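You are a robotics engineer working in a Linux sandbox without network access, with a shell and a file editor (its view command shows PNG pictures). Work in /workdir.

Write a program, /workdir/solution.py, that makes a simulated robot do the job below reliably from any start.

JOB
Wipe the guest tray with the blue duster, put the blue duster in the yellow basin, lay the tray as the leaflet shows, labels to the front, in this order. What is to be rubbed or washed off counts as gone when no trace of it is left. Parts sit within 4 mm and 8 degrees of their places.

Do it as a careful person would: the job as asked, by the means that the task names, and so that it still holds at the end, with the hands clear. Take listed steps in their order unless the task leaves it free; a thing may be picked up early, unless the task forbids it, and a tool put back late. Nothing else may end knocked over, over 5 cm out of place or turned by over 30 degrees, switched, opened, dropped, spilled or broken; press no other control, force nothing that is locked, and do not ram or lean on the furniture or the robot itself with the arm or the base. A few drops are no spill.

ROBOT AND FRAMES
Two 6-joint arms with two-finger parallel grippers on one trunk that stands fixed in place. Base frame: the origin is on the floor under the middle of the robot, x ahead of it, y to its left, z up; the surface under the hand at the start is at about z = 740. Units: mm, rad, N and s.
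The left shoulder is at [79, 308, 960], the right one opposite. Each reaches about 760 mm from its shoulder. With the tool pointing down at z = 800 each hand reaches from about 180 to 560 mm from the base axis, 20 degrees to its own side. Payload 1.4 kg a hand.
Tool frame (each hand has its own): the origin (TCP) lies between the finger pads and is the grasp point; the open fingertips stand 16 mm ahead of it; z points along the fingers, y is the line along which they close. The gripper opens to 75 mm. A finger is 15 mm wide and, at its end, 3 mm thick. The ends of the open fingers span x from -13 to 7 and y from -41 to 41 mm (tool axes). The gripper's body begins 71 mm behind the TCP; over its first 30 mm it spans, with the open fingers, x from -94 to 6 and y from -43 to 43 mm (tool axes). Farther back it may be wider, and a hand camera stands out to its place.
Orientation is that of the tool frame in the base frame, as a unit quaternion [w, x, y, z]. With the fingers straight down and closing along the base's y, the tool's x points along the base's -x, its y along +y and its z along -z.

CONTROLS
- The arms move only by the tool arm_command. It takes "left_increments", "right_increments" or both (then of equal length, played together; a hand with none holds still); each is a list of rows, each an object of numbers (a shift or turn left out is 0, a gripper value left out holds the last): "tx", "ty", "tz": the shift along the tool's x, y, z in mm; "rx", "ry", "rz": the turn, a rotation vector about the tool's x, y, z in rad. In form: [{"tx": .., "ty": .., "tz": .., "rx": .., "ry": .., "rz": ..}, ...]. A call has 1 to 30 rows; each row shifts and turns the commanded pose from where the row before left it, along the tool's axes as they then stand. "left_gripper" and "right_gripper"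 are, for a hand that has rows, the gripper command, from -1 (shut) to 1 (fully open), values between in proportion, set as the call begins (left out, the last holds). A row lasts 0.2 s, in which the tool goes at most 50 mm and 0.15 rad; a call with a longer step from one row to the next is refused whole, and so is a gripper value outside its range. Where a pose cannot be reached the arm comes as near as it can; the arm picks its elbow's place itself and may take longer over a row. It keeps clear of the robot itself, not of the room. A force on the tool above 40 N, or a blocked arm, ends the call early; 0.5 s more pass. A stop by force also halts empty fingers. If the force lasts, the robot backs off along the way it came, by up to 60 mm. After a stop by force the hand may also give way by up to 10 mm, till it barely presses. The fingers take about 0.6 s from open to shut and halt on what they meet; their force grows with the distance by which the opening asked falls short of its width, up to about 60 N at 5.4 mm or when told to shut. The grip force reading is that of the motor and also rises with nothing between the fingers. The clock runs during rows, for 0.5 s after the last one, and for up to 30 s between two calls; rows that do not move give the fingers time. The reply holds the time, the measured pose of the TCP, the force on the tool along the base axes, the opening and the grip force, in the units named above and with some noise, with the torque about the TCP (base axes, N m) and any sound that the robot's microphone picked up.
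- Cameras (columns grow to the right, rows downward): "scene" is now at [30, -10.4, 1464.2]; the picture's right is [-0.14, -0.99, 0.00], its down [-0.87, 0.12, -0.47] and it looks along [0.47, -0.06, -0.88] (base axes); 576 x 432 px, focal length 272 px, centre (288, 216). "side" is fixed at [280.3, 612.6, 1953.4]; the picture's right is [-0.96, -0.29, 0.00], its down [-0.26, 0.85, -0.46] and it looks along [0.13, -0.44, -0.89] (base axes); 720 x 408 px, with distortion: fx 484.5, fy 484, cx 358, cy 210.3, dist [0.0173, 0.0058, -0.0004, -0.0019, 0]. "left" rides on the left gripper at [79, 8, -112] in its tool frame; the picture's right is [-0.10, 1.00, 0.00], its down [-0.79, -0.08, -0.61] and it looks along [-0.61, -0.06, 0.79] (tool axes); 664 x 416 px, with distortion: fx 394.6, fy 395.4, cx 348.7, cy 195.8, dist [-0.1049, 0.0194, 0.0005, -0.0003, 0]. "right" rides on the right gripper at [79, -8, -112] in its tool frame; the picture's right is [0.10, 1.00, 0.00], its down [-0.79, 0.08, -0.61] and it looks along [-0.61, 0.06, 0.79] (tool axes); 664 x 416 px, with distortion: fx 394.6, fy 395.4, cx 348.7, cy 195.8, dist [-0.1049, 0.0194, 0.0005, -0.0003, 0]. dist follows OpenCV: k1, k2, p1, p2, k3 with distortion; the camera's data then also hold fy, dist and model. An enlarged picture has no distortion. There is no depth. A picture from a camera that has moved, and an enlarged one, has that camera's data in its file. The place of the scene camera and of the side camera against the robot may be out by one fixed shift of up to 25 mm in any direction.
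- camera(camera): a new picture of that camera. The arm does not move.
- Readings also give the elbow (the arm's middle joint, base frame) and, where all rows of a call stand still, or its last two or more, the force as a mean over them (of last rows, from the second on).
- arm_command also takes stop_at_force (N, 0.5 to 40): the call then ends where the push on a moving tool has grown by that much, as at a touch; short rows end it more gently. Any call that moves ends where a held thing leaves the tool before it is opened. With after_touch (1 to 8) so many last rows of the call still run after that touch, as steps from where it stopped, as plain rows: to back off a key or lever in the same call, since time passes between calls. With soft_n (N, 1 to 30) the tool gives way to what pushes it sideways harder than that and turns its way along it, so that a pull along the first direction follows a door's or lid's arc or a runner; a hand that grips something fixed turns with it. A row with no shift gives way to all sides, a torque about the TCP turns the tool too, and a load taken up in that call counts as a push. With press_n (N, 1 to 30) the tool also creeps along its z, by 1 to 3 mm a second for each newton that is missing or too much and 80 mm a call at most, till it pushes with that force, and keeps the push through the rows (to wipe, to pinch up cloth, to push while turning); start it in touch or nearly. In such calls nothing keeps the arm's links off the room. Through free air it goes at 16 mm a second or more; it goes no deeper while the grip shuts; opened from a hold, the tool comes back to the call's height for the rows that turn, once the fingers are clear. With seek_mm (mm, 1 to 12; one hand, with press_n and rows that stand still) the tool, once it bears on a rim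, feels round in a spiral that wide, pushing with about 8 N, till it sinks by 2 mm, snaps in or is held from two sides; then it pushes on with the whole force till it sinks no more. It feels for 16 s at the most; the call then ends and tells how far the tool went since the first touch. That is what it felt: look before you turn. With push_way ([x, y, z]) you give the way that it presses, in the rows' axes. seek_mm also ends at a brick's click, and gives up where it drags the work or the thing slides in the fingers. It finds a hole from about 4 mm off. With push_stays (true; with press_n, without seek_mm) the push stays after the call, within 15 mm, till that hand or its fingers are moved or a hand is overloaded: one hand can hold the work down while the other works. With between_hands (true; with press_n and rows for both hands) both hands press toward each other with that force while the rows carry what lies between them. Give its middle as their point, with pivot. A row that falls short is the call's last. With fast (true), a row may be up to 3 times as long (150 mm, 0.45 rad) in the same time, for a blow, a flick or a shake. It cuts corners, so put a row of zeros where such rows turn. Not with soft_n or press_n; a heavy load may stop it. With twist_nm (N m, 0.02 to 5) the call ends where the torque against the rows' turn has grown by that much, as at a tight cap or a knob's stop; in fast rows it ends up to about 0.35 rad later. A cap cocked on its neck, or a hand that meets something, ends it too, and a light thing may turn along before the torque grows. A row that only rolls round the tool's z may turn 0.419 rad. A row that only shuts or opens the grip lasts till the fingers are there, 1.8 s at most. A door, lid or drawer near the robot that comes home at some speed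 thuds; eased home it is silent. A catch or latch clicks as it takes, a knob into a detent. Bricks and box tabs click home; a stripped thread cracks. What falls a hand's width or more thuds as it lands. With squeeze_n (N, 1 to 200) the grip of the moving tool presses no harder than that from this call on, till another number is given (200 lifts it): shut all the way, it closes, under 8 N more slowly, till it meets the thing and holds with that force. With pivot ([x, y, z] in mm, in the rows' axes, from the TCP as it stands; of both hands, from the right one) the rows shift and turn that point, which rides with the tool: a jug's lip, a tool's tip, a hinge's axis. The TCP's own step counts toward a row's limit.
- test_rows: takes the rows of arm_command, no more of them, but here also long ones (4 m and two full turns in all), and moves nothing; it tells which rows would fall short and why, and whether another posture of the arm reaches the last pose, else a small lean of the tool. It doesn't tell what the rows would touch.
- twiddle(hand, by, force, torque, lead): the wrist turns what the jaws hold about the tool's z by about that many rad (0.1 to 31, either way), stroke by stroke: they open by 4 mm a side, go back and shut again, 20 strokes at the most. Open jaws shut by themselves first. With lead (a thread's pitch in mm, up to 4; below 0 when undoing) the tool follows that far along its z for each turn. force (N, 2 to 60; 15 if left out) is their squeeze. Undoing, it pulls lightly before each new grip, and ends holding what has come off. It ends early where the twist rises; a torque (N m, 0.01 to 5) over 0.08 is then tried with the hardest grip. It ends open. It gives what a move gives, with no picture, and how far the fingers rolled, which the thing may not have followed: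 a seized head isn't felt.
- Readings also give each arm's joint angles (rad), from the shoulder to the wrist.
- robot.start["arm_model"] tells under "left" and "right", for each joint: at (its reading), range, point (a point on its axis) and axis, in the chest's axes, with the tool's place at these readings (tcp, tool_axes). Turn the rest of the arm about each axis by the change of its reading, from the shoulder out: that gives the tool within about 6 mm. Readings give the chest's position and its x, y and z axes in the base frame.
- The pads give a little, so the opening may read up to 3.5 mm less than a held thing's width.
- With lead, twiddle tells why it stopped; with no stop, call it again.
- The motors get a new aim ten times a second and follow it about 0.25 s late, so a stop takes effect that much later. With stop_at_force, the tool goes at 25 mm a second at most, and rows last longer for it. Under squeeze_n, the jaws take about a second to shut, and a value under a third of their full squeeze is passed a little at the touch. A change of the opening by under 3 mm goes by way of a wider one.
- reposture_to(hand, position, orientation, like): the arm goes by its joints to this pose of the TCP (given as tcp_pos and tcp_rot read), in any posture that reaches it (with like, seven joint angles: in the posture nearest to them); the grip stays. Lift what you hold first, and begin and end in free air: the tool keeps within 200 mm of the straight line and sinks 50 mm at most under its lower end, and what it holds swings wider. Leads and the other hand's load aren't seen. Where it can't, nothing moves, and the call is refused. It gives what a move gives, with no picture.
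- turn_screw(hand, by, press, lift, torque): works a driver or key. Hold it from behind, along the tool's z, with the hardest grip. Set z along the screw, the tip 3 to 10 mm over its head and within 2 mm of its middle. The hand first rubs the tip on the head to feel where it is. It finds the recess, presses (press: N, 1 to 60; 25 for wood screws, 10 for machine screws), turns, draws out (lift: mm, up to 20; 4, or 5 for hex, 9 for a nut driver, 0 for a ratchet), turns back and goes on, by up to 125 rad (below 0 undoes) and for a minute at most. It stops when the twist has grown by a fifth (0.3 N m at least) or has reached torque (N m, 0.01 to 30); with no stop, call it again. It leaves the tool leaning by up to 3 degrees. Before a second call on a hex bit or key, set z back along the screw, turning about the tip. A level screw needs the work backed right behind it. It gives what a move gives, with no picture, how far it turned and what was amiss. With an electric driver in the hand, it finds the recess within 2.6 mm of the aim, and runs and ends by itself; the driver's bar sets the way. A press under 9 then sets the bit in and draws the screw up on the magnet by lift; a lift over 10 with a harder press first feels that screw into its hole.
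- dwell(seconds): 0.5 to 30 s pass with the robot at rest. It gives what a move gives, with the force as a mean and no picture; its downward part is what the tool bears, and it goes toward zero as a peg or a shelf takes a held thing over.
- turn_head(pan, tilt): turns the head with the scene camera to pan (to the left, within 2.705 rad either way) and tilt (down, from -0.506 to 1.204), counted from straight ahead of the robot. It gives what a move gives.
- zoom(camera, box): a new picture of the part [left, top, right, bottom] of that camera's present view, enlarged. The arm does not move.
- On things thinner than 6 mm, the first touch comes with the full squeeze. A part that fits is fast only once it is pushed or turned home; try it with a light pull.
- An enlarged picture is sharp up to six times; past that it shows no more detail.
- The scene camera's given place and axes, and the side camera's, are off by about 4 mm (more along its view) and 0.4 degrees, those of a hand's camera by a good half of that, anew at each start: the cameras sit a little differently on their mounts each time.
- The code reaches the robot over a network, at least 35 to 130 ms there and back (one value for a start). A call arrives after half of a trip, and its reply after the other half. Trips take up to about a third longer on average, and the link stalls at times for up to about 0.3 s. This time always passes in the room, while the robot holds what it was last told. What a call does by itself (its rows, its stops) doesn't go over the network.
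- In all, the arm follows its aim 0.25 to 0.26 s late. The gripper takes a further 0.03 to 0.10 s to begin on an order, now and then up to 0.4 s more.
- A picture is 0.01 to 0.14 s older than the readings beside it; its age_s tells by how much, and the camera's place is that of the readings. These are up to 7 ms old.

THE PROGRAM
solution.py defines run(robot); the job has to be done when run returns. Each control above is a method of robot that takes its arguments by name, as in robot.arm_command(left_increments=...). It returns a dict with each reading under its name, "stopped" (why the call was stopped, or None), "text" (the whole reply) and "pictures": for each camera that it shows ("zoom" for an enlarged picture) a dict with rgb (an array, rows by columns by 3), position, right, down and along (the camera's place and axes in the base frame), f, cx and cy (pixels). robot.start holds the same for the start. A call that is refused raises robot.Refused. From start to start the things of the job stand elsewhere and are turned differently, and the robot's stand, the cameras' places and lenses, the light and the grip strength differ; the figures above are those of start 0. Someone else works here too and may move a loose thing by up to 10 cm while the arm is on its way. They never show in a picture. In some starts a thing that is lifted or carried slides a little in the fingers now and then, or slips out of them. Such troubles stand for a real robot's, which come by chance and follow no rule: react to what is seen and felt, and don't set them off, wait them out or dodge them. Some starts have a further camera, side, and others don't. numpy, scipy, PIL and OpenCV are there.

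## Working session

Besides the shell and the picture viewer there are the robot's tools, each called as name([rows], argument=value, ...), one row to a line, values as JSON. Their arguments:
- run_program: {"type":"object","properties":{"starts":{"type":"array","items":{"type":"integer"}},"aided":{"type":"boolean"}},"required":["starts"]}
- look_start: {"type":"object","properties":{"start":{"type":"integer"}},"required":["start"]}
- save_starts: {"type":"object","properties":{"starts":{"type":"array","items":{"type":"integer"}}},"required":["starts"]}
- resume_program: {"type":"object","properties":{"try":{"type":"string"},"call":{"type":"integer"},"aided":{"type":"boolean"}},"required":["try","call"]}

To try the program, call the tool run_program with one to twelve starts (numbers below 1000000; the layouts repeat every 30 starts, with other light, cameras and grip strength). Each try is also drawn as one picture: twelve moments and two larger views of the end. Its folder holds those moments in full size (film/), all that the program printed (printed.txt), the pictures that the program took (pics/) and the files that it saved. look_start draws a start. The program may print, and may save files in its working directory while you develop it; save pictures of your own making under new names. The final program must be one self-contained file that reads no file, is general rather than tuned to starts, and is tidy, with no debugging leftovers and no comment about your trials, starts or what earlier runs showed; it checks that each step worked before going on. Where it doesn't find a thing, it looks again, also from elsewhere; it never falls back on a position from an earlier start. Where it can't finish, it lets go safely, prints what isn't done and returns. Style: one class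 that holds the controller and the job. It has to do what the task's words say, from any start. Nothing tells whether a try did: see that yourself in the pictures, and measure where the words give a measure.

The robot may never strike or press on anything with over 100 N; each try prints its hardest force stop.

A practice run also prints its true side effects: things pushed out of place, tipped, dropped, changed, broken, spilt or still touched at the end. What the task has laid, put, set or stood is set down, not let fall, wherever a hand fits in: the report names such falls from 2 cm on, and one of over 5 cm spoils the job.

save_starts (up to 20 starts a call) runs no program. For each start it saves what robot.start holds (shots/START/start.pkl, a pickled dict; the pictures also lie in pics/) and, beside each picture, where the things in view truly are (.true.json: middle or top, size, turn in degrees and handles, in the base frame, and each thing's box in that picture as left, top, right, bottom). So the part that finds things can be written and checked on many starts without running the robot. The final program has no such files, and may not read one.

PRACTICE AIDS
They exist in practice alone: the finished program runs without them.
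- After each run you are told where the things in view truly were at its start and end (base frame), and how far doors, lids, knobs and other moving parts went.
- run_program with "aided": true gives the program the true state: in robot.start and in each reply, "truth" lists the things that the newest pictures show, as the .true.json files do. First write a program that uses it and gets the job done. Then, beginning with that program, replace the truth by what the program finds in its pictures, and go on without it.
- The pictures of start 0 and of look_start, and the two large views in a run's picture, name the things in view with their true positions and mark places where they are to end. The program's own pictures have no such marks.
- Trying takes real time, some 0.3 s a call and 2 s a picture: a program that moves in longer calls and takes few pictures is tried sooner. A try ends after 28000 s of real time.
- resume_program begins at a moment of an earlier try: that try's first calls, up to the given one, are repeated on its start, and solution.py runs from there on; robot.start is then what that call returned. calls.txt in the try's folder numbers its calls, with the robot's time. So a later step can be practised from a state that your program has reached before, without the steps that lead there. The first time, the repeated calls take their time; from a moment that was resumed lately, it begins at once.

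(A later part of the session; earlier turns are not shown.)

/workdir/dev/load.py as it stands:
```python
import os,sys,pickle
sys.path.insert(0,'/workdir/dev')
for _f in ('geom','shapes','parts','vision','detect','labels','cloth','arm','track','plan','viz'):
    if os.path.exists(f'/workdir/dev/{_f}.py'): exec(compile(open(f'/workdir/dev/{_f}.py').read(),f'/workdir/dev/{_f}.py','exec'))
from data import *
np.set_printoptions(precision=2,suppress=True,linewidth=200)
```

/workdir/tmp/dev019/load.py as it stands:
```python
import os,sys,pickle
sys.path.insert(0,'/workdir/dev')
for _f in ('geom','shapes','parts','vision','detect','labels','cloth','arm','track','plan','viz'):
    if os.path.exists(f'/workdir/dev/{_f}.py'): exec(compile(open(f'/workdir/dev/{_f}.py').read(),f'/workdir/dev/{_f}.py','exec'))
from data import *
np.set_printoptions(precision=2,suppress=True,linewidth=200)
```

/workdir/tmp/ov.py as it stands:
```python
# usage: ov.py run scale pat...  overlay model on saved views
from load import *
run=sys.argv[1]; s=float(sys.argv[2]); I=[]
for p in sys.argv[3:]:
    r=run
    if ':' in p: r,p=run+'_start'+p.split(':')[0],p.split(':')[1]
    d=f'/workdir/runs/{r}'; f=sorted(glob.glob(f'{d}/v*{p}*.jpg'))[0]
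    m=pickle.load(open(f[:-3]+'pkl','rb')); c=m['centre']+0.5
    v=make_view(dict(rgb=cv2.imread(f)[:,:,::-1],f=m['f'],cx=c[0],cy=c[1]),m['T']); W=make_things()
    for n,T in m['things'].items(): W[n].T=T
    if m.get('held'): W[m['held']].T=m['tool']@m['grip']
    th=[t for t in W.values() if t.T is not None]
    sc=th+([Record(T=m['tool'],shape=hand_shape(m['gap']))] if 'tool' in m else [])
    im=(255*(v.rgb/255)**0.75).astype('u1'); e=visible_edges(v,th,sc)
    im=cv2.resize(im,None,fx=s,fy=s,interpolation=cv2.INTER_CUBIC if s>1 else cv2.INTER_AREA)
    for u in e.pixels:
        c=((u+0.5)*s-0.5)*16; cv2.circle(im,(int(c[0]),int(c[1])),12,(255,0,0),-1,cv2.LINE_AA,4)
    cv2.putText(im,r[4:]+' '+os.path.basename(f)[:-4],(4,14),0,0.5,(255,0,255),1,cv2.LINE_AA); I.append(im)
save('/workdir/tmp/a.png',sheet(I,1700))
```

View /workdir/tmp/a.png

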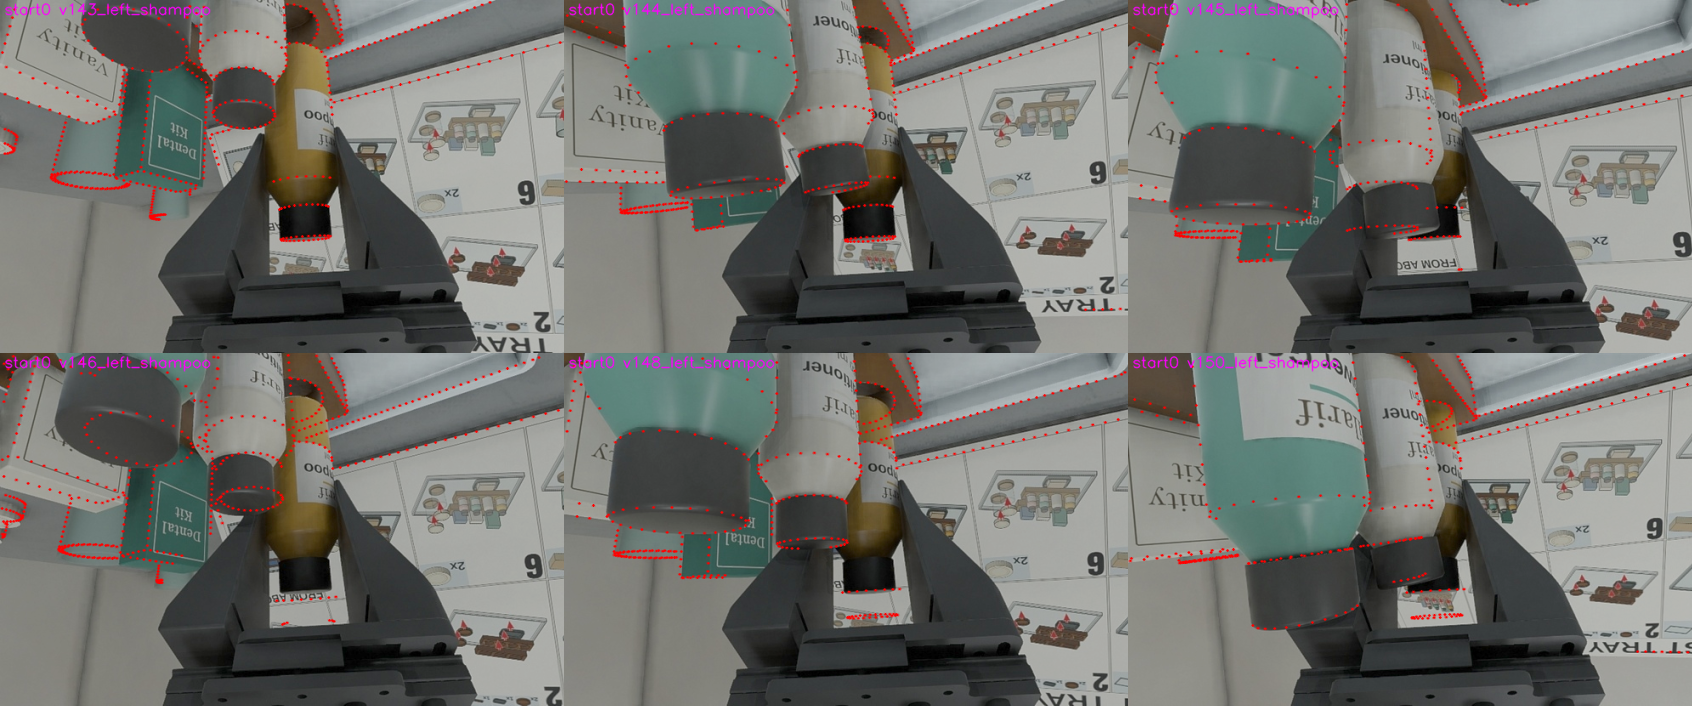

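```bash
cd /workdir; sed -n 719,800p runs/020_start7/trace.txt | cut -c1-220 | grep -v "^   label"; ./py ../tmp/ov.py 020 0.85 7:112 7:124 7:125 7:126 7:128 7:158; ./py ../tmp/et.py 020 7 soap_dish soap body_lotion 2>/dev/null | tail -22
```

```text
lay( soap )
take( soap <lay left cost 3.5 w38 op62/58 tilt20 to [327.   2. 748.]> )
  #467 905.8 arm left_in=30 tcp [542. 214. 911.] lag [-33.  37. -32. -12.  13.  18.] F [-4.1, 0.1, -1.0] gap 0.0 
  #468 906.6 arm left_in=1 tcp [545. 196. 906.] lag [ -1.  19. -17.   3.  10.   8.] F [-3.7, 0.6, -0.5] gap 0.0 
  look v121_left_soap <sup 0.76 n1200 [-0.6  1.   0.6] [0. 4. 2.]>  soap:1.32[0.8 0. ] 
  #470 909.2 arm left_gr=0.65 left_in=8 tcp [587. 162. 775.] lag [ -0.   4.  -7. -10.   6.   0.] F [-1.8, 1.0, 0.4] gap 61.7 
  look v122_left_soap <sup 0.73 n491 [ 0.5  0.4 -0.7] [ 1. -1. -2.]>  soap:1.27[ 0.1 -0.1] 
  #472 910.7 arm left_in=3 tcp [594. 165. 764.] lag [ 8. 16. -5. -5. -7.  9.] F [0.0, -1.1, 0.3] gap 61.7 
 settle -> 0
  #473 913.0 arm squeeze=20.0 left_gr=-1.0 left_in=2 tcp [594. 166. 760.] lag [  6.  12. -14.   4.  -6.   9.] F [1.2, -0.7, 2.2] gap 37.7 
 take -> True
put( <lay left cost 5.1 w38 op38/58 tilt20 to [327.   2. 748.]> )
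  #474 918.4 arm left_in=24 tcp [322.  38. 802.] lag [-6. 10. -1. -4.  9. -9.] F [1.0, 0.1, -0.4] gap 37.7 
  look v123_left_soap <sup 0.70 n481 [0.4 0.3 0.3] [3. 0. 3.]>  soap dish:1.13[-0.1 -1.7] 
 fit_grip -> [<sup 0.82 n54 [ 0.1  0.8 -0.2] [-2.  1. -5.]> <sup 0.84 n53 [0.3 2.4 1.3] [16.  1. -7.]>]
  #476 920.3 arm left_in=4 tcp [322.  36. 770.] lag [ -5.   6.   8. -13.  -9. -11.] F [-0.6, 1.0, -0.2] gap 37.7 
  look v124_left_soap <sup 0.78 n206 [-0.1 -0.6  0.3] [-1. -2. -2.]>  soap dish:1.08[ 0.  -0.3] 
 fit_grip -> [<sup 0.85 n46 [ 0.2 -0.   0.3] [15.  1. -6.]> <sup 0.87 n45 [0.3 3.8 0.7] [-20.   2.  -2.]>]
  #478 921.6 arm left_in=2 tcp [322.  35. 771.] lag [-2. -4. -4.  1.  9. -9.] F [-0.6, 0.4, -0.7] gap 37.7 
 settle -> 1
  look v125_left_soap <sup 0.78 n213 [-0.2  0.2 -0.1] [ 1. -1. -1.]>  soap dish:1.13[-0.2  0.1] 
 fit_grip -> [<sup 0.84 n46 [ 0.3 -0.   0.3] [12.  1. -5.]> <sup 0.88 n46 [0.4 1.3 1.5] [29.  2. -7.]>]
  #480 922.7 arm left_in=1 tcp [320.  37. 770.] lag [ 1. -5. -2. -1.  3. -2.] F [0.2, -0.8, -1.0] gap 37.7 
  #481 923.6 arm left_in=1 tcp [321.  35. 770.] lag [ 2. -5. -5. -8. -2. -2.] F [0.3, 0.8, 0.7] gap 37.7 
 settle -> 2
 line_up -> True
  #482 929.5 arm left_gr=0.54 left_in=2 tcp [321.  35. 771.] lag [ 2. -5. -4. -8. -2. -2.] F [-0.3, 0.2, -0.6] gap 42.2 
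  #483 930.7 arm left_in=3 tcp [320.  37. 798.] lag [  1. -20. -16.   5.  -0.  -2.] F [0.6, 0.7, -2.2] gap 42.2 
   fit soap dish <sup 0.19 n53 [ -3.2 -15.4   0. ] [-0.  0. 41.]>
   fit soap <sup 0.24 n47 [11.2  5.  -0. ] [-0.  0. 91.]>
  look v126_left_soap <sup 0.56 n518 [0.1 0.1 0.4] [ 1. -1. -1.]>  soap dish:0.23[0. 0.] soap:0.22[0. 0.] DISTURBED
   FORGET soap [327.   1. 748.]
 sight -> False
 put -> True
lay( soap )
survey( )
  #485 937.7 arm left_in=30 tcp [  33.  493. 1011.] lag [ 651.  435. -226. -216.  -11.   -3.] F [-0.1, 0.1, -1.5] gap 42.2 
  #486 939.5 arm left_in=6 tcp [-157.  513.  946.] lag [ -2.  16. -27.   2.  -6. -11.] F [0.6, 0.1, -1.1] gap 42.2 
  overview v127_scene
   fit basin <sup 0.62 n343 [0.4 2.4 0. ] [-0. -0.  2.]>
   fit soap dish <sup 0.01 n155 [-0.8 -0.  -0. ] [ 0.  0. -0.]>
   FORGET soap dish [327.   0. 744.]
   find soap dish:- soap:-
   find soap dish:[151. 561. 769.]LYING soap:-
visit( soap )
  #499 953.2 arm left_in=30 tcp [366. 320. 953.] lag [-978.  299. -169.  -91. -132.  496.] F [-1.4, 0.9, -1.0] gap 42.3 
  #500 956.6 arm left_in=14 tcp [306.  10. 895.] lag [ -1.  14. -24.   5. -24.   7.] F [-0.4, 1.5, -2.1] gap 42.3 
   fit soap <sup 0.11 n80 [-5.6  0.5 -0. ] [ 0. -0. 83.]>
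  look v128_left_soap <sup 0.69 n593 [-0.8  0.6 -0. ] [ 4.  2. -1.]>  basin:1.12[0.4 2.2] soap:0.14[0. 0.] DISTURBED
   FORGET soap [327.   1. 748.]
 sight -> False
 visit -> False
  #502 963.6 arm left_in=30 tcp [  83.  499. 1013.] lag [ 907.  423. -214. -205.   14.   -1.] F [0.0, 0.4, -1.7] gap 42.4 
  #503 965.9 arm left_in=8 tcp [-154.  516.  948.] lag [  5.  15. -28.   2.   6.  -5.] F [0.8, -1.0, -2.3] gap 42.4 
  #504 972.4 arm right_i=29 tcp [ 585. -284.  904.] lag [ -3.  41. -53.  16.  -9.  -4.] F [-3.3, 0.5, -0.8] gap 41.1 
  look v129_right_ <sup 0.68 n379 [-1.2  0.2 -0.1] [-5.  4.  2.]>  DISTURBED
   find soap:-
   find soap:-
  #506 978.3 arm right_i=18 tcp [ 518. -490.  964.] lag [-11. -16.   5.   1.   4. -11.] F [2.1, -0.1, 0.6] gap 41.1 
  look v130_right_ <sup 0.76 n330 [-0.3 -0.6  1.7] [-1. -2. -2.]>  DISTURBED
   find soap:-
   find soap:-
  #508 985.9 arm right_i=30 tcp [ -55. -509.  994.] lag [-279.  280. -138. -146.   -8.   12.] F [0.4, 1.2, 0.3] gap 41.1 
  #509 987.2 arm right_i=3 tcp [-154. -515.  950.] lag [  2.  26. -17. -12.  -1.  12.] F [1.0, 1.7, -0.4] gap 41.1 
  #510 993.9 arm left_in=30 tcp [381. 459. 993.] lag [-665.  313. -310.  -35. -132.  713.] F [-2.1, -1.0, -2.5] gap 42.5 
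  #511 997.1 arm left_in=13 tcp [513. 208. 960.] lag [ -3.  14. -29.   2. -23.   6.] F [0.8, 0.0, -0.4] gap 42.5 
  look v131_left_ <sup 0.58 n442 [-0.7 -0.3 -0.6] [-0.  3. -2.]>  tray:0.31[0. 0.] leaflet:1.24[-8.4 -0. ] carton rack:0.20[0. 0.] body lotion:0.91[1.  1.1] DISTURBED
   find soap:-
   find soap:[470. 166. 762.]LYING
visit( soap )
  #513 1005.7 arm left_in=30 tcp [449. 179. 954.] lag [  72.  -46.   35.   -8.  133. -736.] F [1.5, -0.3, -0.5] gap 42.5 
  #514 1008.0 arm left_in=8 tcp [479. 183. 964.] lag [  6. -25.   2.  -4.  21. -10.] F [0.8, -0.2, -2.1] gap 42.5 
   fit soap <sup 0.13 n46 [-4.7  1.8  0. ] [   0.    0. -116.]>
  look v132_left_soap <sup 0.62 n344 [-0.4  0.2 -0.1] [-2.  2.  0.]>  leaflet:1.23[-1.2 -1.6] soap:0.21[0. 0.] DISTURBED
   FORGET soap [470. 166. 762.]
 sight -> False
 visit -> False
lay( back glass )
survey( )
v128_left_soap.p soap dis E[-611.7 -247 29 -13.3] soap dis T[-44 -98 124 -44 37] soap T[-34 -106 123 -44 37]
v129_right_.pkl soap dis T[-571 -586 175 42 21] soap T[-579 -595 177 42 21]
v131_left_.pkl soap dis T[-251 110 192 -36 39] soap T[-241 104 190 -36 39]
v132_left_soap.p soap dis T[-238 74 196 6 39] soap E[-222.3 67 11 52.4] soap T[-249 72 194 6 39]
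v133_scene.pkl soap dis T[-569 -588 174 41 22] soap T[-577 -597 175 41 22]
v134_left_soap.p soap dis T[-201 54 116 -13 40] soap T[-190 52 114 -13 40]
v135_right_.pkl soap dis T[-573 -588 176 42 23] soap T[-581 -596 177 42 23]
v137_left_.pkl soap dis T[-253 113 193 -36 41] soap T[-243 107 191 -36 41]
v138_right_.pkl soap dis T[-574 -586 174 41 24] soap T[-581 -595 176 41 24]
v139_left_.pkl soap dis T[-449 -114 245 -1 43] soap T[-437 -113 243 -1 43]
v140_right_back_ soap dis T[-572 -589 170 42 25] soap E[-402.4 -136 19 88.5] soap T[-580 -598 171 42 25]
v149_right_front soap dis T[-572 -590 169 42 27] soap T[-580 -599 170 42 27]
v155_left_soap.p soap dis T[-424 -132 117 9 45] soap T[-435 -136 114 9 45]
v156_right_.pkl soap dis T[-566 -588 170 41 29] soap T[-574 -597 170 41 29]
v157_left_.pkl soap dis T[-253 112 187 -36 47] soap T[-244 106 184 -36 47]
v158_left_soap_d soap dis E[-609.6 -236.6 29 -12.7] soap dis T[-597 -214 126 78 58] soap E[-216.8 92 11 53.9] soap T[-597 -204 121 78 58]
v159_left_soap_d soap dis E[-608.4 -233.9 29 -18 ] soap dis T[-598 -226 132 72 48] soap T[-595 -215 129 72 48]
v160_left_soap_d soap dis T[5874 7462 -60733 -72 43] soap T[-406 -605 -729 13 0]
v162_left_soap_d soap dis E[-608.4 -247.8 29 -13.3]
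v164_left_soap_d soap dis E[-737.1 316.6 29 -57.1]
v165_left_soap_d soap dis E[-738 316.6 29 -58.3]
v169_scene.pkl soap dis E[-737.4 318.2 29 -45 ]
```

View /workdir/tmp/a.png

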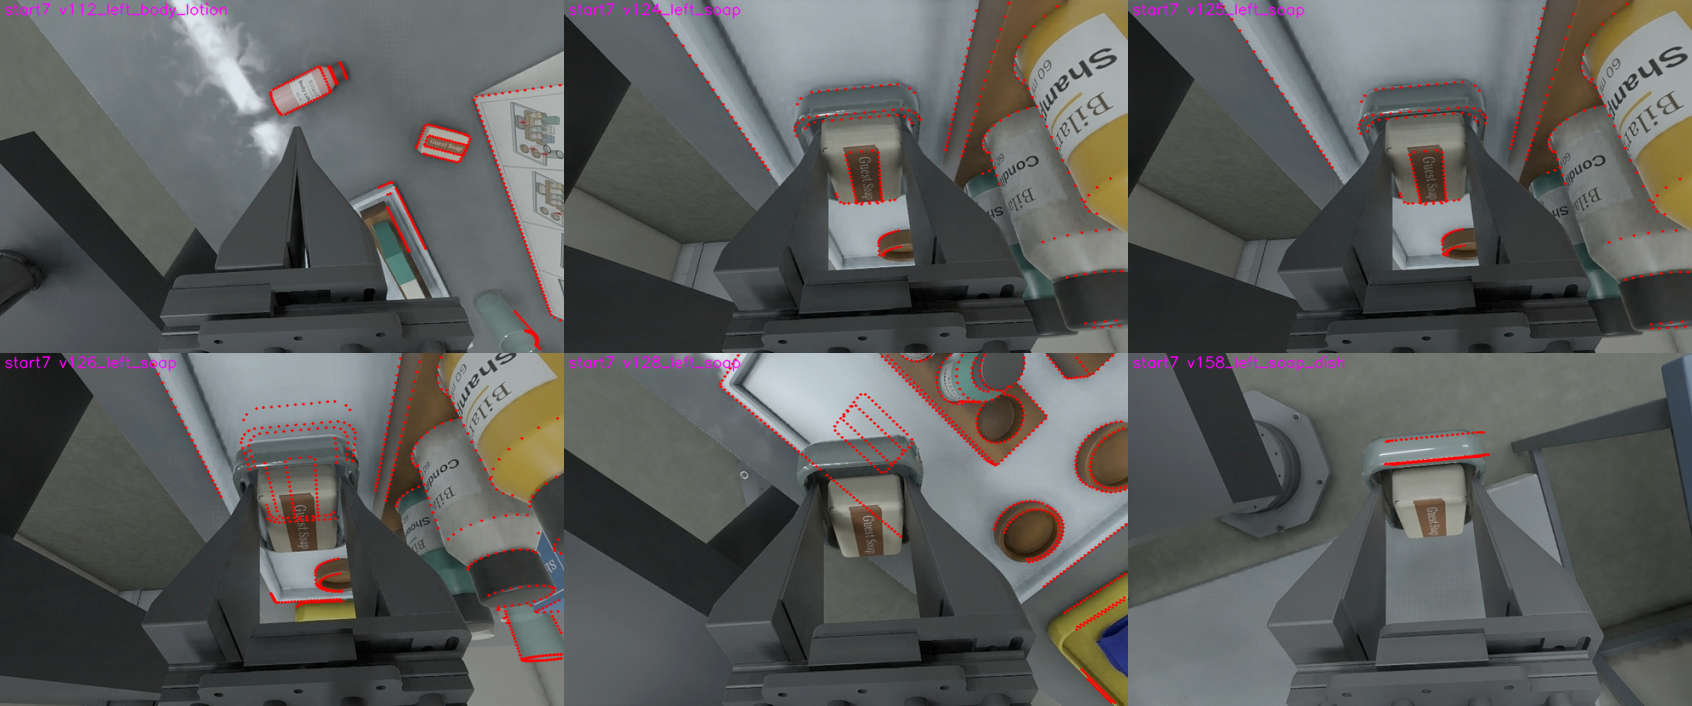

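```bash
cd /workdir; sed -n 319,372p runs/020_start13/trace.txt | cut -c1-220 | grep -v "^   label"; grep -n -B6 -A3 thud runs/020_start13/trace.txt | cut -c1-220;  ./py ../tmp/ov.py 020 0.85 13:062 13:063 13:065 13:066 13:068 15:051; ./py ../tmp/et.py 020 13 front_coaster 2>/dev/null | sed -n 1,30p
```

```text
lay( front coaster )
take( front coaster <lay right cost 2.0 w60 op75/75 tilt15 to [376. -50. 744.]> )
  #279 614.8 arm right_i=30 tcp [ 561. -243.  891.] lag [  -66.   121.  -149.    41.   111. -1016.] F [-2.2, -0.7, 0.3] gap 75.2 
  #280 617.7 arm right_i=10 tcp [ 621. -289.  880.] lag [  1. -36.  62. -28.  10.   2.] F [3.3, 1.0, -0.2] gap 75.2 
  look v062_right_front_coaster <sup 0.73 n352 [6.1 1.4 3.1] [ 5. -8.  1.]>  front coaster:1.20[ 0.8 -0.5] 
  #282 620.6 arm right_g=1.0 right_i=10 tcp [ 626. -295.  758.] lag [  0. -47.  34. -37.  -2.   2.] F [2.6, 1.3, -0.7] gap 75.2 
   fit front coaster <sup 0.33 n97 [-15.7  -0.9   0. ] [0. 0. 0.]>
  look v063_right_front_coaster <sup 0.18 n151 [-2.1  1.3 -0.8] [-1.  4.  1.]> UNPLACED front coaster:0.26[0. 0.] front glass:0.33[0. 0.] 
   FORGET front coaster [ 639. -287.  740.]
 sight -> False
 take -> False
lay( front coaster )
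survey( )
  #284 627.6 arm right_i=30 tcp [ 154. -528. 1015.] lag [-1221.   263.   -26.  -216.   -35.   217.] F [1.4, -0.8, 0.6] gap 75.2 
  #285 630.6 arm right_i=12 tcp [-149. -522.  946.] lag [-13.  12.  -8. -10.   1. -16.] F [0.3, 0.8, -0.2] gap 75.2 
  overview v064_scene
   fit soap <sup 0.86 n84 [-1.4 -1.9 -0. ] [0. 0. 1.]>
   find front coaster:[ 639. -287.  740.]
take( front coaster <lay right cost 1.9 w60 op75/75 tilt10 to [376. -50. 744.]> )
  #298 639.7 arm right_i=29 tcp [ 559. -332.  909.] lag [  8. -14.  57. -41.  -8.  -4.] F [0.1, 0.9, -0.7] gap 75.2 
  look v065_right_front_coaster <sup 0.72 n625 [-2.1 -4.1  0.4] [-0. -1. -7.]>  front coaster:1.00[-0.4 -0.5] 
  #300 645.2 arm right_g=1.0 right_i=21 tcp [ 635. -294.  775.] lag [  6. -51. 108. -64.   6.   6.] F [4.3, 0.7, -0.3] gap 75.2 
  look v066_right_front_coaster <sup 0.69 n169 [ 3.4  0.5 -0.8] [ 4. -8. -0.]>  front coaster:1.16[1.2 0.3] 
  #302 646.7 arm right_i=3 tcp [ 640. -291.  767.] lag [  5. -40.  57. -37. -10.   8.] F [3.1, 0.3, 0.2] gap 75.2 
  #303 648.0 arm right_i=2 tcp [ 641. -291.  775.] lag [  3.  -6.  31. -12. -14.   7.] F [-0.4, -0.3, 0.0] gap 75.2 
  #304 649.2 arm right_i=2 tcp [ 637. -293.  761.] lag [  3. -24.  30. -22. -11.  -0.] F [4.9, 0.3, -0.8] gap 75.2 
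  #305 650.3 arm right_i=2 tcp [ 640. -293.  773.] lag [ 2.  1. 15. -7. -1.  5.] F [-4.1, -0.8, 0.5] gap 75.2 
 settle -> 3
  #306 655.8 arm squeeze=20.0 right_g=-1.0 right_i=2 tcp [ 638. -293.  768.] lag [  1. -14.  29. -20.  -1.   5.] F [1.7, 0.4, 0.6] gap 0.0 
  #307 661.6 arm right_g=1.0 right_i=2 tcp [ 640. -293.  774.] lag [  1.  -8.  38. -24.  -3.   5.] F [-1.4, -0.4, -0.5] gap 41.1 
  #308 663.7 arm right_i=7 tcp [ 644. -293.  867.] lag [  2. -49. -24. -24.   1.   5.] F [-5.7, -0.3, -2.4] gap 41.1 
  #309 664.7 rep hand=right tcp [ 645. -291.  858.] lag [ -2. -40.  38. -17.  -3.   2.] F [2.3, 0.6, -0.3] gap 41.2 
 take -> False
 NOT LAID front coaster [221.7 276.6  -4. ] due [ 263.4 -237.2] 3.3
lay( front coaster )
survey( )
  #310 671.4 arm right_i=30 tcp [  87. -499. 1009.] lag [-917.  424. -206. -205.   -9.    5.] F [0.5, -1.2, 0.2] gap 41.2 
  #311 673.6 arm right_i=8 tcp [-154. -515.  946.] lag [  4.  17. -16.  -4.  -1.   3.] F [0.3, -0.4, 0.4] gap 41.3 
  overview v067_scene
   fit front coaster <sup 0.00 n96 [ 0. -0.  0.] [-0. -0.  0.]>
   FORGET front coaster [ 640. -287.  740.]
   fit soap <sup 0.86 n84 [-1.4 -1.9 -0. ] [0. 0. 1.]>
   find front coaster:-
   find front coaster:-
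visit( front coaster )
  #324 683.3 arm right_i=27 tcp [ 544. -278.  904.] lag [ -1.  16. -14.  -3.   2.  -5.] F [0.8, -0.5, 0.1] gap 41.6 
   fit front coaster <sup 0.14 n92 [14.9  5.5  0. ] [ 0. -0.  0.]>
  look v068_right_front_coaster <sup 0.45 n434 [-1.  -1.   0.3] [-3. -0.  0.]>  front coaster:0.03[0. 0.] DISTURBED
   FORGET front coaster [ 640. -287.  740.]
 sight -> False
 visit -> False
  #326 688.9 arm right_i=23 tcp [-156. -512.  946.] lag [  1.   9. -10. -12.   7.  -1.] F [1.2, 0.7, -0.9] gap 41.7 
  #327 695.5 arm left_in=30 tcp [428. 516. 984.] lag [-518.  405. -427.   -3. -109.  655.] F [-2.4, -0.8, -1.4] gap 69.9 
  #328 698.4 arm left_in=11 tcp [591. 310. 925.] lag [ -6.  23. -31.  16. -13.   6.] F [-3.7, 1.2, -0.4] gap 69.9 
581-  #468 1138.0 arm left_in=27 tcp [-155.  512.  948.] lag [ -2.  19. -35.   2.  -7.  -1.] F [1.6, -1.1, -1.2] gap 69.9 
582-  #469 1144.0 arm right_i=27 tcp [ 279. -127. 1017.] lag [  2.   8.   1.  -8. -12.   6.] F [0.2, -0.5, 0.6] gap 45.6 
583-   fit basin <sup 0.24 n152 [-0.6 -1.6 -0. ] [ 0. -0. 15.]>
584-  look v106_right_ <sup 0.68 n607 [-0.1 -0.3 -0.2] [-0. -2.  0.]>  leaflet:1.23[-0.3 -4. ] basin:0.33[0. 0.] 
585-   find front coaster:-
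586-   find front coaster:-
587:  #471 1150.3 arm right_i=23 tcp [-157. -518.  951.] lag [ -9.   2.   5. -11.   7. -10.] F [1.6, 0.7, -0.7] gap 75.1  heard: thud, thud
588-  #472 1157.0 arm left_in=30 tcp [ 226.  506. 1009.] lag [-173.    6.    4.  -25.  -69.  336.] F [0.4, 1.1, 0.2] gap 69.9 
589-  #473 1158.7 arm left_in=5 tcp [ 271.  491. 1013.] lag [ -8.   3.   2.  -4. -15.  11.] F [0.1, 0.1, 0.9] gap 69.9 
590-  look v107_left_ <sup 0.81 n271 [ 1.1 -0.2  0.2] [ 0. -3. -1.]>  
v002_scene.pkl front co E[340.1 230.8 8 -86.7] front co T[342 227 8 -46 0]
v067_scene.pkl front co T[591 -530 181 57 4]
v068_right_front front co T[333 145 145 12 24]
v069_left_.pkl front co T[588 -532 179 58 2]
v071_right_.pkl front co T[401 166 209 -59 13]
v072_right_.pkl front co T[369 184 169 8 21]
v073_right_.pkl front co T[573 -40 258 43 13]
v074_right_.pkl front co T[261 144 208 88 14]
v075_left_.pkl front co T[589 -531 181 56 1]
v079_right_.pkl front co T[193 -132 252 -65 15]
v080_right_.pkl front co T[531 144 206 -75 16]
v081_scene.pkl front co T[592 -529 180 55 3]
v082_right_front front co T[334 143 142 10 18]
v083_left_.pkl front co T[587 -533 180 55 4]
v084_right_.pkl front co T[366 188 142 6 19]
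v085_left_.pkl front co T[588 -532 181 55 4]
v086_right_.pkl front co T[467 7 254 58 16]
v087_left_.pkl front co T[591 -533 179 54 3]
v088_right_.pkl front co T[259 146 205 85 17]
v089_left_.pkl front co T[590 -531 180 53 3]
v090_right_.pkl front co T[530 171 166 -76 16]
v091_left_.pkl front co T[592 -531 179 51 3]
v092_right_.pkl front co T[192 -133 251 -69 15]
v093_left_.pkl front co T[590 -533 181 52 2]
v094_right_.pkl front co T[156 150 166 -38 16]
v095_scene.pkl front co T[591 -527 180 50 2]
v096_right_front front co T[335 143 140 7 19]
v097_left_.pkl front co T[589 -531 179 51 2]
v098_right_.pkl front co T[368 188 141 3 20]
v099_left_.pkl front co T[589 -533 181 50 2]
```

View /workdir/tmp/a.png

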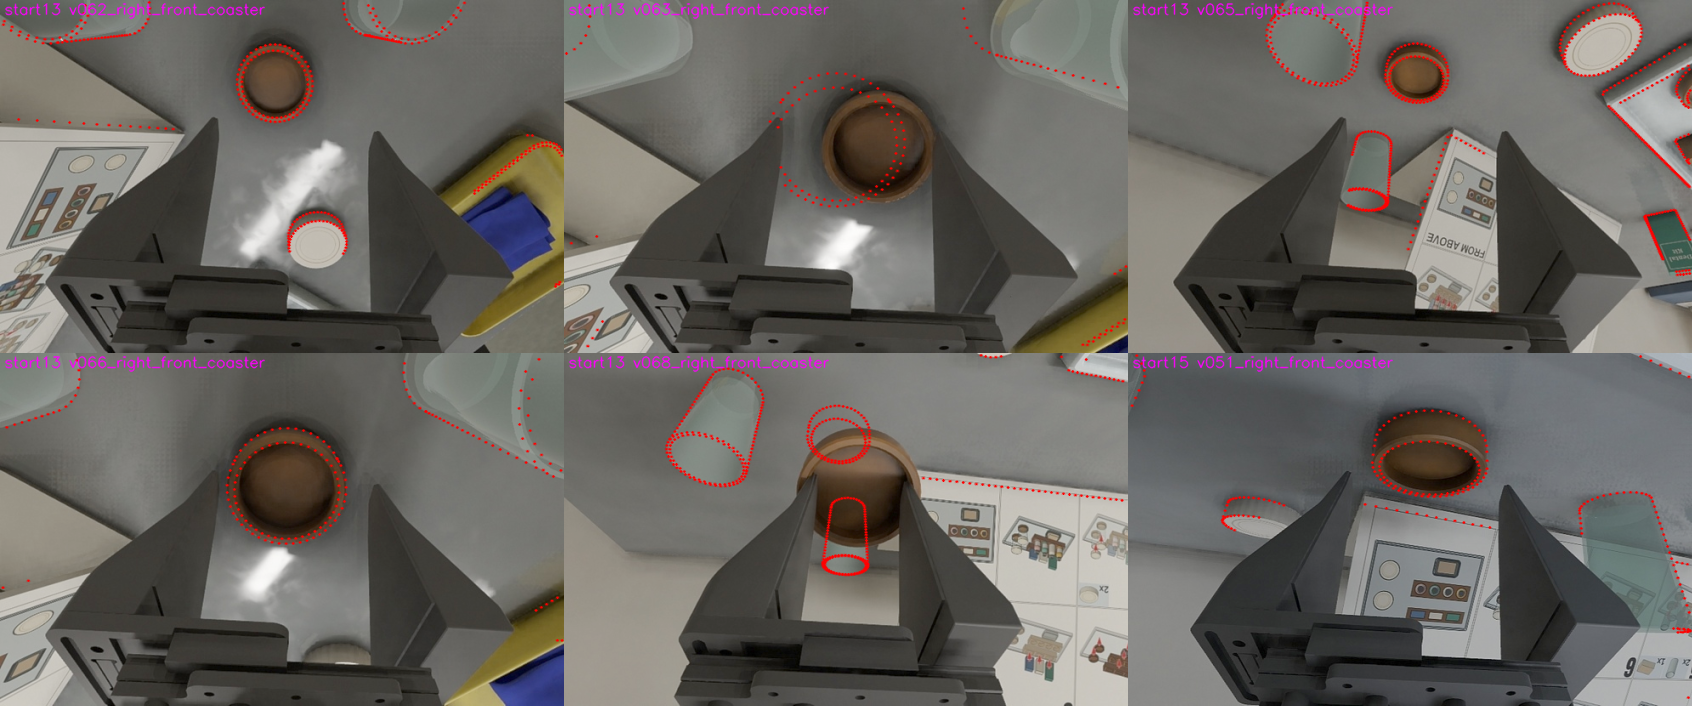

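```bash
cd /workdir; cat dev/arm.py; python3 - <<'E'
import pickle,glob,numpy as np
np.set_printoptions(precision=3,suppress=True,linewidth=200)
for s,n in ((13,62),(13,63),(13,65),(13,66),(15,50),(15,51),(16,59),(17,56),(1,57),(14,48)):
    f=glob.glob(f'/workdir/runs/020_start{s}/v{n:03d}*.pkl')[0]; m=pickle.load(open(f,'rb')); print(s,n,m['q'],m['tool'][:3,3].round(),m['tool'][:3,2],m['tool'][:3,0])
E
```

```text
# ---------------------------------------------------------------- the arms
# Joints, from the shoulder out: swing, lift, elbow, wrist pitch, wrist roll, spin.

SIDES = {"left": 1.0, "right": -1.0}
JOINT_AXES = (2, 1, 1, 1, 0, 2)
LINKS = np.array([[20, 0, 0], [0, 0, 264], [-60, 0, 245], [0, 0, 74], [0, 0, 0], [44, 0, 166.3]])
JOINT_LOW = np.array([-2.55, -1.53, 0.26, -1.536, -1.53, -2.059])
JOINT_HIGH = np.array([2.55, 2.05, 3.05, 1.536, 1.53, 2.059])
FRICTION = np.array([4.5, 15.5, 6.5, 7.5, 9.3, 6.3]) / 1000
SAG = np.array([0.0, -1.3, -2.6, 0.0, 0.0, 0.0]) / 1000
SCATTER = np.array([1.8, 3.5, 4.5, 3.5, 2.2, 2.6]) / 1000
BACKLASH = np.array([2.4, 0.9, 0.4, 0.8, 1.5, 1.0]) / 1000
FULL_OPENING = 75.0


def chain(side, q):
    """Points on the joints' axes, the axes and the tool's pose, for one or many sets of angles."""
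    R, p = np.eye(3), np.array([60, 300 * side, 960]) + np.zeros(q.shape[:-1] + (3,))
    points, axes = [], []
    for k, (axis, link) in enumerate(zip(JOINT_AXES, LINKS)):
        R = R @ about(axis, q[..., k])
        points.append(p)
        axes.append(R[..., axis])
        p = p + R @ link
    return np.stack(points, -2), np.stack(axes, -2), pose(R, p)


def tool_pose(side, q):
    return chain(side, q)[2]


def bending(q):
    """How far the joints give under the arm's weight, beyond what their readings show."""
    upper, fore, wrist = np.moveaxis(np.cumsum(q[..., 1:4], -1), -1, 0)
    loads = np.stack([np.sin(upper), np.sin(fore - 0.24), np.sin(wrist), np.sin(q[..., 4]) * np.cos(wrist)], -1)
    return loads @ np.array([[0, 6.4, 0, 0, 0, 0], [0, 3.9, 2.4, 0, 0, 0], [0, 1.4, 0.9, 12.2, 0, 0],
                             [0, 0, 0, 0, 11.1, 0]]) / 1000


def joint_rates(side, q, point):
    """How a point that rides on the tool shifts and turns with each joint."""
    points, axes, _ = chain(side, q)
    return np.c_[np.cross(axes, point - points), axes].T


def solve_joints(side, T):
    """Joint angles for one or many tool poses; not a number where the arm is too short."""
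    wrist = T[..., :3, 3] - T[..., :3, :3] @ LINKS[5] - [60, 300 * side, 960]
    swing = np.arctan2(wrist[..., 1], wrist[..., 0])
    M = rz(-swing) @ T[..., :3, :3]
    pitch = np.arctan2(M[..., 0, 2], M[..., 2, 2]) % (2 * np.pi)
    out = np.hypot(wrist[..., 0], wrist[..., 1]) - LINKS[0, 0] - LINKS[3, 2] * np.sin(pitch)
    up = wrist[..., 2] - LINKS[3, 2] * np.cos(pitch)
    upper, fore = np.linalg.norm(LINKS[1:3], axis=1)
    cosine = (out ** 2 + up ** 2 - upper ** 2 - fore ** 2) / (2 * upper * fore)
    bend = np.arccos(np.where(np.abs(cosine) < 1, cosine, np.nan))
    lift = np.arctan2(out, up) - np.arctan2(fore * np.sin(bend), upper + fore * cosine)
    elbow = bend + np.arctan2(-LINKS[2, 0], LINKS[2, 2])
    return np.stack([swing, lift, elbow, pitch - lift - elbow, -np.arcsin(M[..., 1, 2].clip(-1, 1)),
                     np.arctan2(M[..., 1, 0], M[..., 1, 1])], -1)


def joint_room(q):
    """How far the angles stay from the nearest limit, the stretched elbow counting as nearer."""
    room = np.minimum(q - JOINT_LOW - [0, 0, 0.13, 0, 0, 0], JOINT_HIGH - q).min(-1)
    return np.nan_to_num(room, nan=-1.0)


def read_joints(reply, name):
    """The joint angles of a reply, refined by the tool's place, which is given more finely."""
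    side, raw = SIDES[name], reply[name + "_joint angles"]
    q = np.array([-side * raw[0], raw[1], raw[3], raw[4], side * (np.pi / 2 - raw[5]), -side * raw[6]])
    place = tool_pose(side, q)[:3, 3]
    rates = joint_rates(side, q, place)[:3]
    return q + rates.T @ np.linalg.solve(rates @ rates.T + 300 ** 2 * np.eye(3),
                                         reply[name + "_tcp_pos"] - place)


def row_between(A, B):
    step = inv(A) @ B
    return np.r_[step[:3, 3], rotvec(step[:3, :3])]


def joint_line(start, end, count):
    return start + (end - start) * np.linspace(0, 1, count + 1)[1:, None]


def tool_line(A, B, step, turn):
    """Poses that lead straight from A to B, at most a step and a turn apart."""
    move = between(A, B)
    count = int(max(np.linalg.norm(move[:3]) / step, np.linalg.norm(move[3:]) / turn)) + 1
    return np.array([twist(move * k / count, A[:3, 3]) @ A for k in range(1, count + 1)])


def least_joints(rates, miss):
    """The joint steps that best make up for a miss, given that each joint that moves adds scatter."""
    best, lowest_cost = np.zeros(6), np.inf
    for code in range(1, 64):
        used = (code >> np.arange(6)) % 2 == 1
        step = np.zeros(6)
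        step[used] = np.linalg.lstsq(rates[:, used], miss, rcond=None)[0]
        cost = ((rates @ step - miss) ** 2).sum() + ((rates * SCATTER)[:, used] ** 2).sum()
        if cost < lowest_cost and np.abs(step[used]).min() > 0.0016:
            best, lowest_cost = step, cost
    return best


def finger_section(z):
    """Back edge and thickness of a finger at this height along the tool."""
    levels = (-70, -50, -40, -30, -15, 0, 16)
    return (np.interp(z, levels, (-97, -86, -62, -50, -35, -22, -6)),
            np.interp(z, levels, (28, 28, 25, 18, 10, 6, 3)))


def hand_spheres():
    """Spheres that fill the hand: x, y, z, radius, and which way each moves as the fingers open."""
    rows = []
    for z in (14.5, 9, 3, -4, -12, -21, -31, -42, -56):
        back, thickness = finger_section(z)
        radius = thickness / 2
        count = int((7 - back - thickness) / max(thickness, 6)) + 2
        for x in np.linspace(back + radius, 7 - radius, count):
            rows += [[x, side * radius, z, radius, side] for side in (-1, 1)]
    rows += [[x, y, -84, 15, 0] for x in np.linspace(-84, -6, 5) for y in (-30, -10, 10, 30)]
    rows += [[-44, 0, z, radius, 0] for z, radius in ((-115, 36), (-145, 38), (-172, 45))]
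    rows += [[x, 0, -113, 9, 0] for x in (10, 27, 44, 61)]
    rows += [[79.5 + x, y, -113.5 + z, 8.5, 0] for y in (-13, 0, 13) for x, z in ((1, 6), (6, -1), (-1, -6), (-6, 1))]
    return np.array(rows)


HAND_SPHERES = hand_spheres()


def hand_points(opening):
    """Middles of the hand's spheres in the tool frame, for one or many openings."""
    sideways = np.asarray(opening, float)[..., None] / 2 * HAND_SPHERES[:, 4]
    return HAND_SPHERES[:, :3] + sideways[..., None] * [0, 1, 0]


def arm_spheres(side, q, tool, opening):
    """Middles and radii of spheres that fill the hand, the wrist and the forearm."""
    points = chain(side, q)[0]
    shares = np.array([[0.0], [0.25], [0.5], [0.75]])
    fore = points[..., 3:4, :] + shares * (points[..., 2:3, :] - points[..., 3:4, :])
    return (np.concatenate([apply(tool, hand_points(opening)), points[..., 4:5, :], fore], -2),
            np.r_[HAND_SPHERES[:, 3], [45] * 5])


def hand_shape(opening):
    """The hand as something that hides things from a camera."""
    def section(z, side):
        back, thickness = finger_section(z)
        return [[x, side * (opening / 2 + y), z] for x in (7, back) for y in (0, thickness)]

    fingers = [convex(section(low, side) + section(high, side))
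               for side in (-1, 1) for low, high in ((16, -15), (-15, -40), (-40, -70))]
    return Record(halo=3.0, screens=fingers + [box((-97, 8), (-45, 45), (-100, -68)),
                                               box((-84, -4), (-40, 40), (-215, -100))])


def arm_shape(side, q):
    """The links of an arm and its camera as something that hides things from the head."""
    points, _, T = chain(side, q)
    cube = box((-1, 1), (-1, 1), (-1, 1)).points
    links = [(points[1], points[2], 42), (points[2], points[3], 45), (points[3], points[4], 42),
             (apply(T, [0, 0, -113]), apply(T, [80, 0, -113]), 22)]
    return Record(halo=12.0, screens=[convex(np.r_[a + r * cube, b + r * cube]) for a, b, r in links])
13 62 [ 0.161  1.17   0.484  1.365  0.237 -1.941] [ 625. -285.  872.] [ 0.101 -0.228 -0.968] [ 0.488 -0.837  0.248]
13 63 [ 0.149  1.311  0.688  1.049  0.239 -1.955] [ 630. -291.  751.] [ 0.073 -0.234 -0.969] [ 0.496 -0.835  0.239]
13 65 [-0.075  0.808  0.969  1.059 -0.176 -0.574] [ 564. -326.  904.] [ 0.263  0.148 -0.953] [-0.826 -0.477 -0.302]
13 66 [ 0.126  1.356  0.503  1.18   0.162 -1.979] [ 639. -292.  771.] [ 0.068 -0.161 -0.985] [ 0.499 -0.849  0.173]
15 50 [ 0.209  1.     0.634  1.244  0.014 -0.024] [ 551. -198.  904.] [ 0.298  0.056 -0.953] [-0.937 -0.173 -0.303]
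15 51 [ 0.186  1.232  0.693  0.696 -0.032 -0.113] [ 629. -192.  780.] [ 0.487  0.129 -0.864] [-0.834 -0.225 -0.503]
16 59 [ 0.133  1.267  0.766  0.332 -0.061 -0.141] [ 706. -208.  781.] [ 0.688  0.163 -0.707] [-0.683 -0.184 -0.707]
17 56 [-0.254  1.153  0.454  1.005 -0.339 -0.593] [ 650. -412.  887.] [ 0.517  0.233 -0.824] [-0.745 -0.352 -0.567]
1 57 [ 0.229  0.96   0.716  1.031 -0.007 -0.012] [ 589. -173.  910.] [ 0.441  0.116 -0.89 ] [-0.86  -0.228 -0.456]
14 48 [ 0.164  1.298  0.799 -0.007 -0.096 -0.056] [ 746. -181.  782.] [ 0.796  0.207 -0.569] [-0.547 -0.158 -0.822]
```

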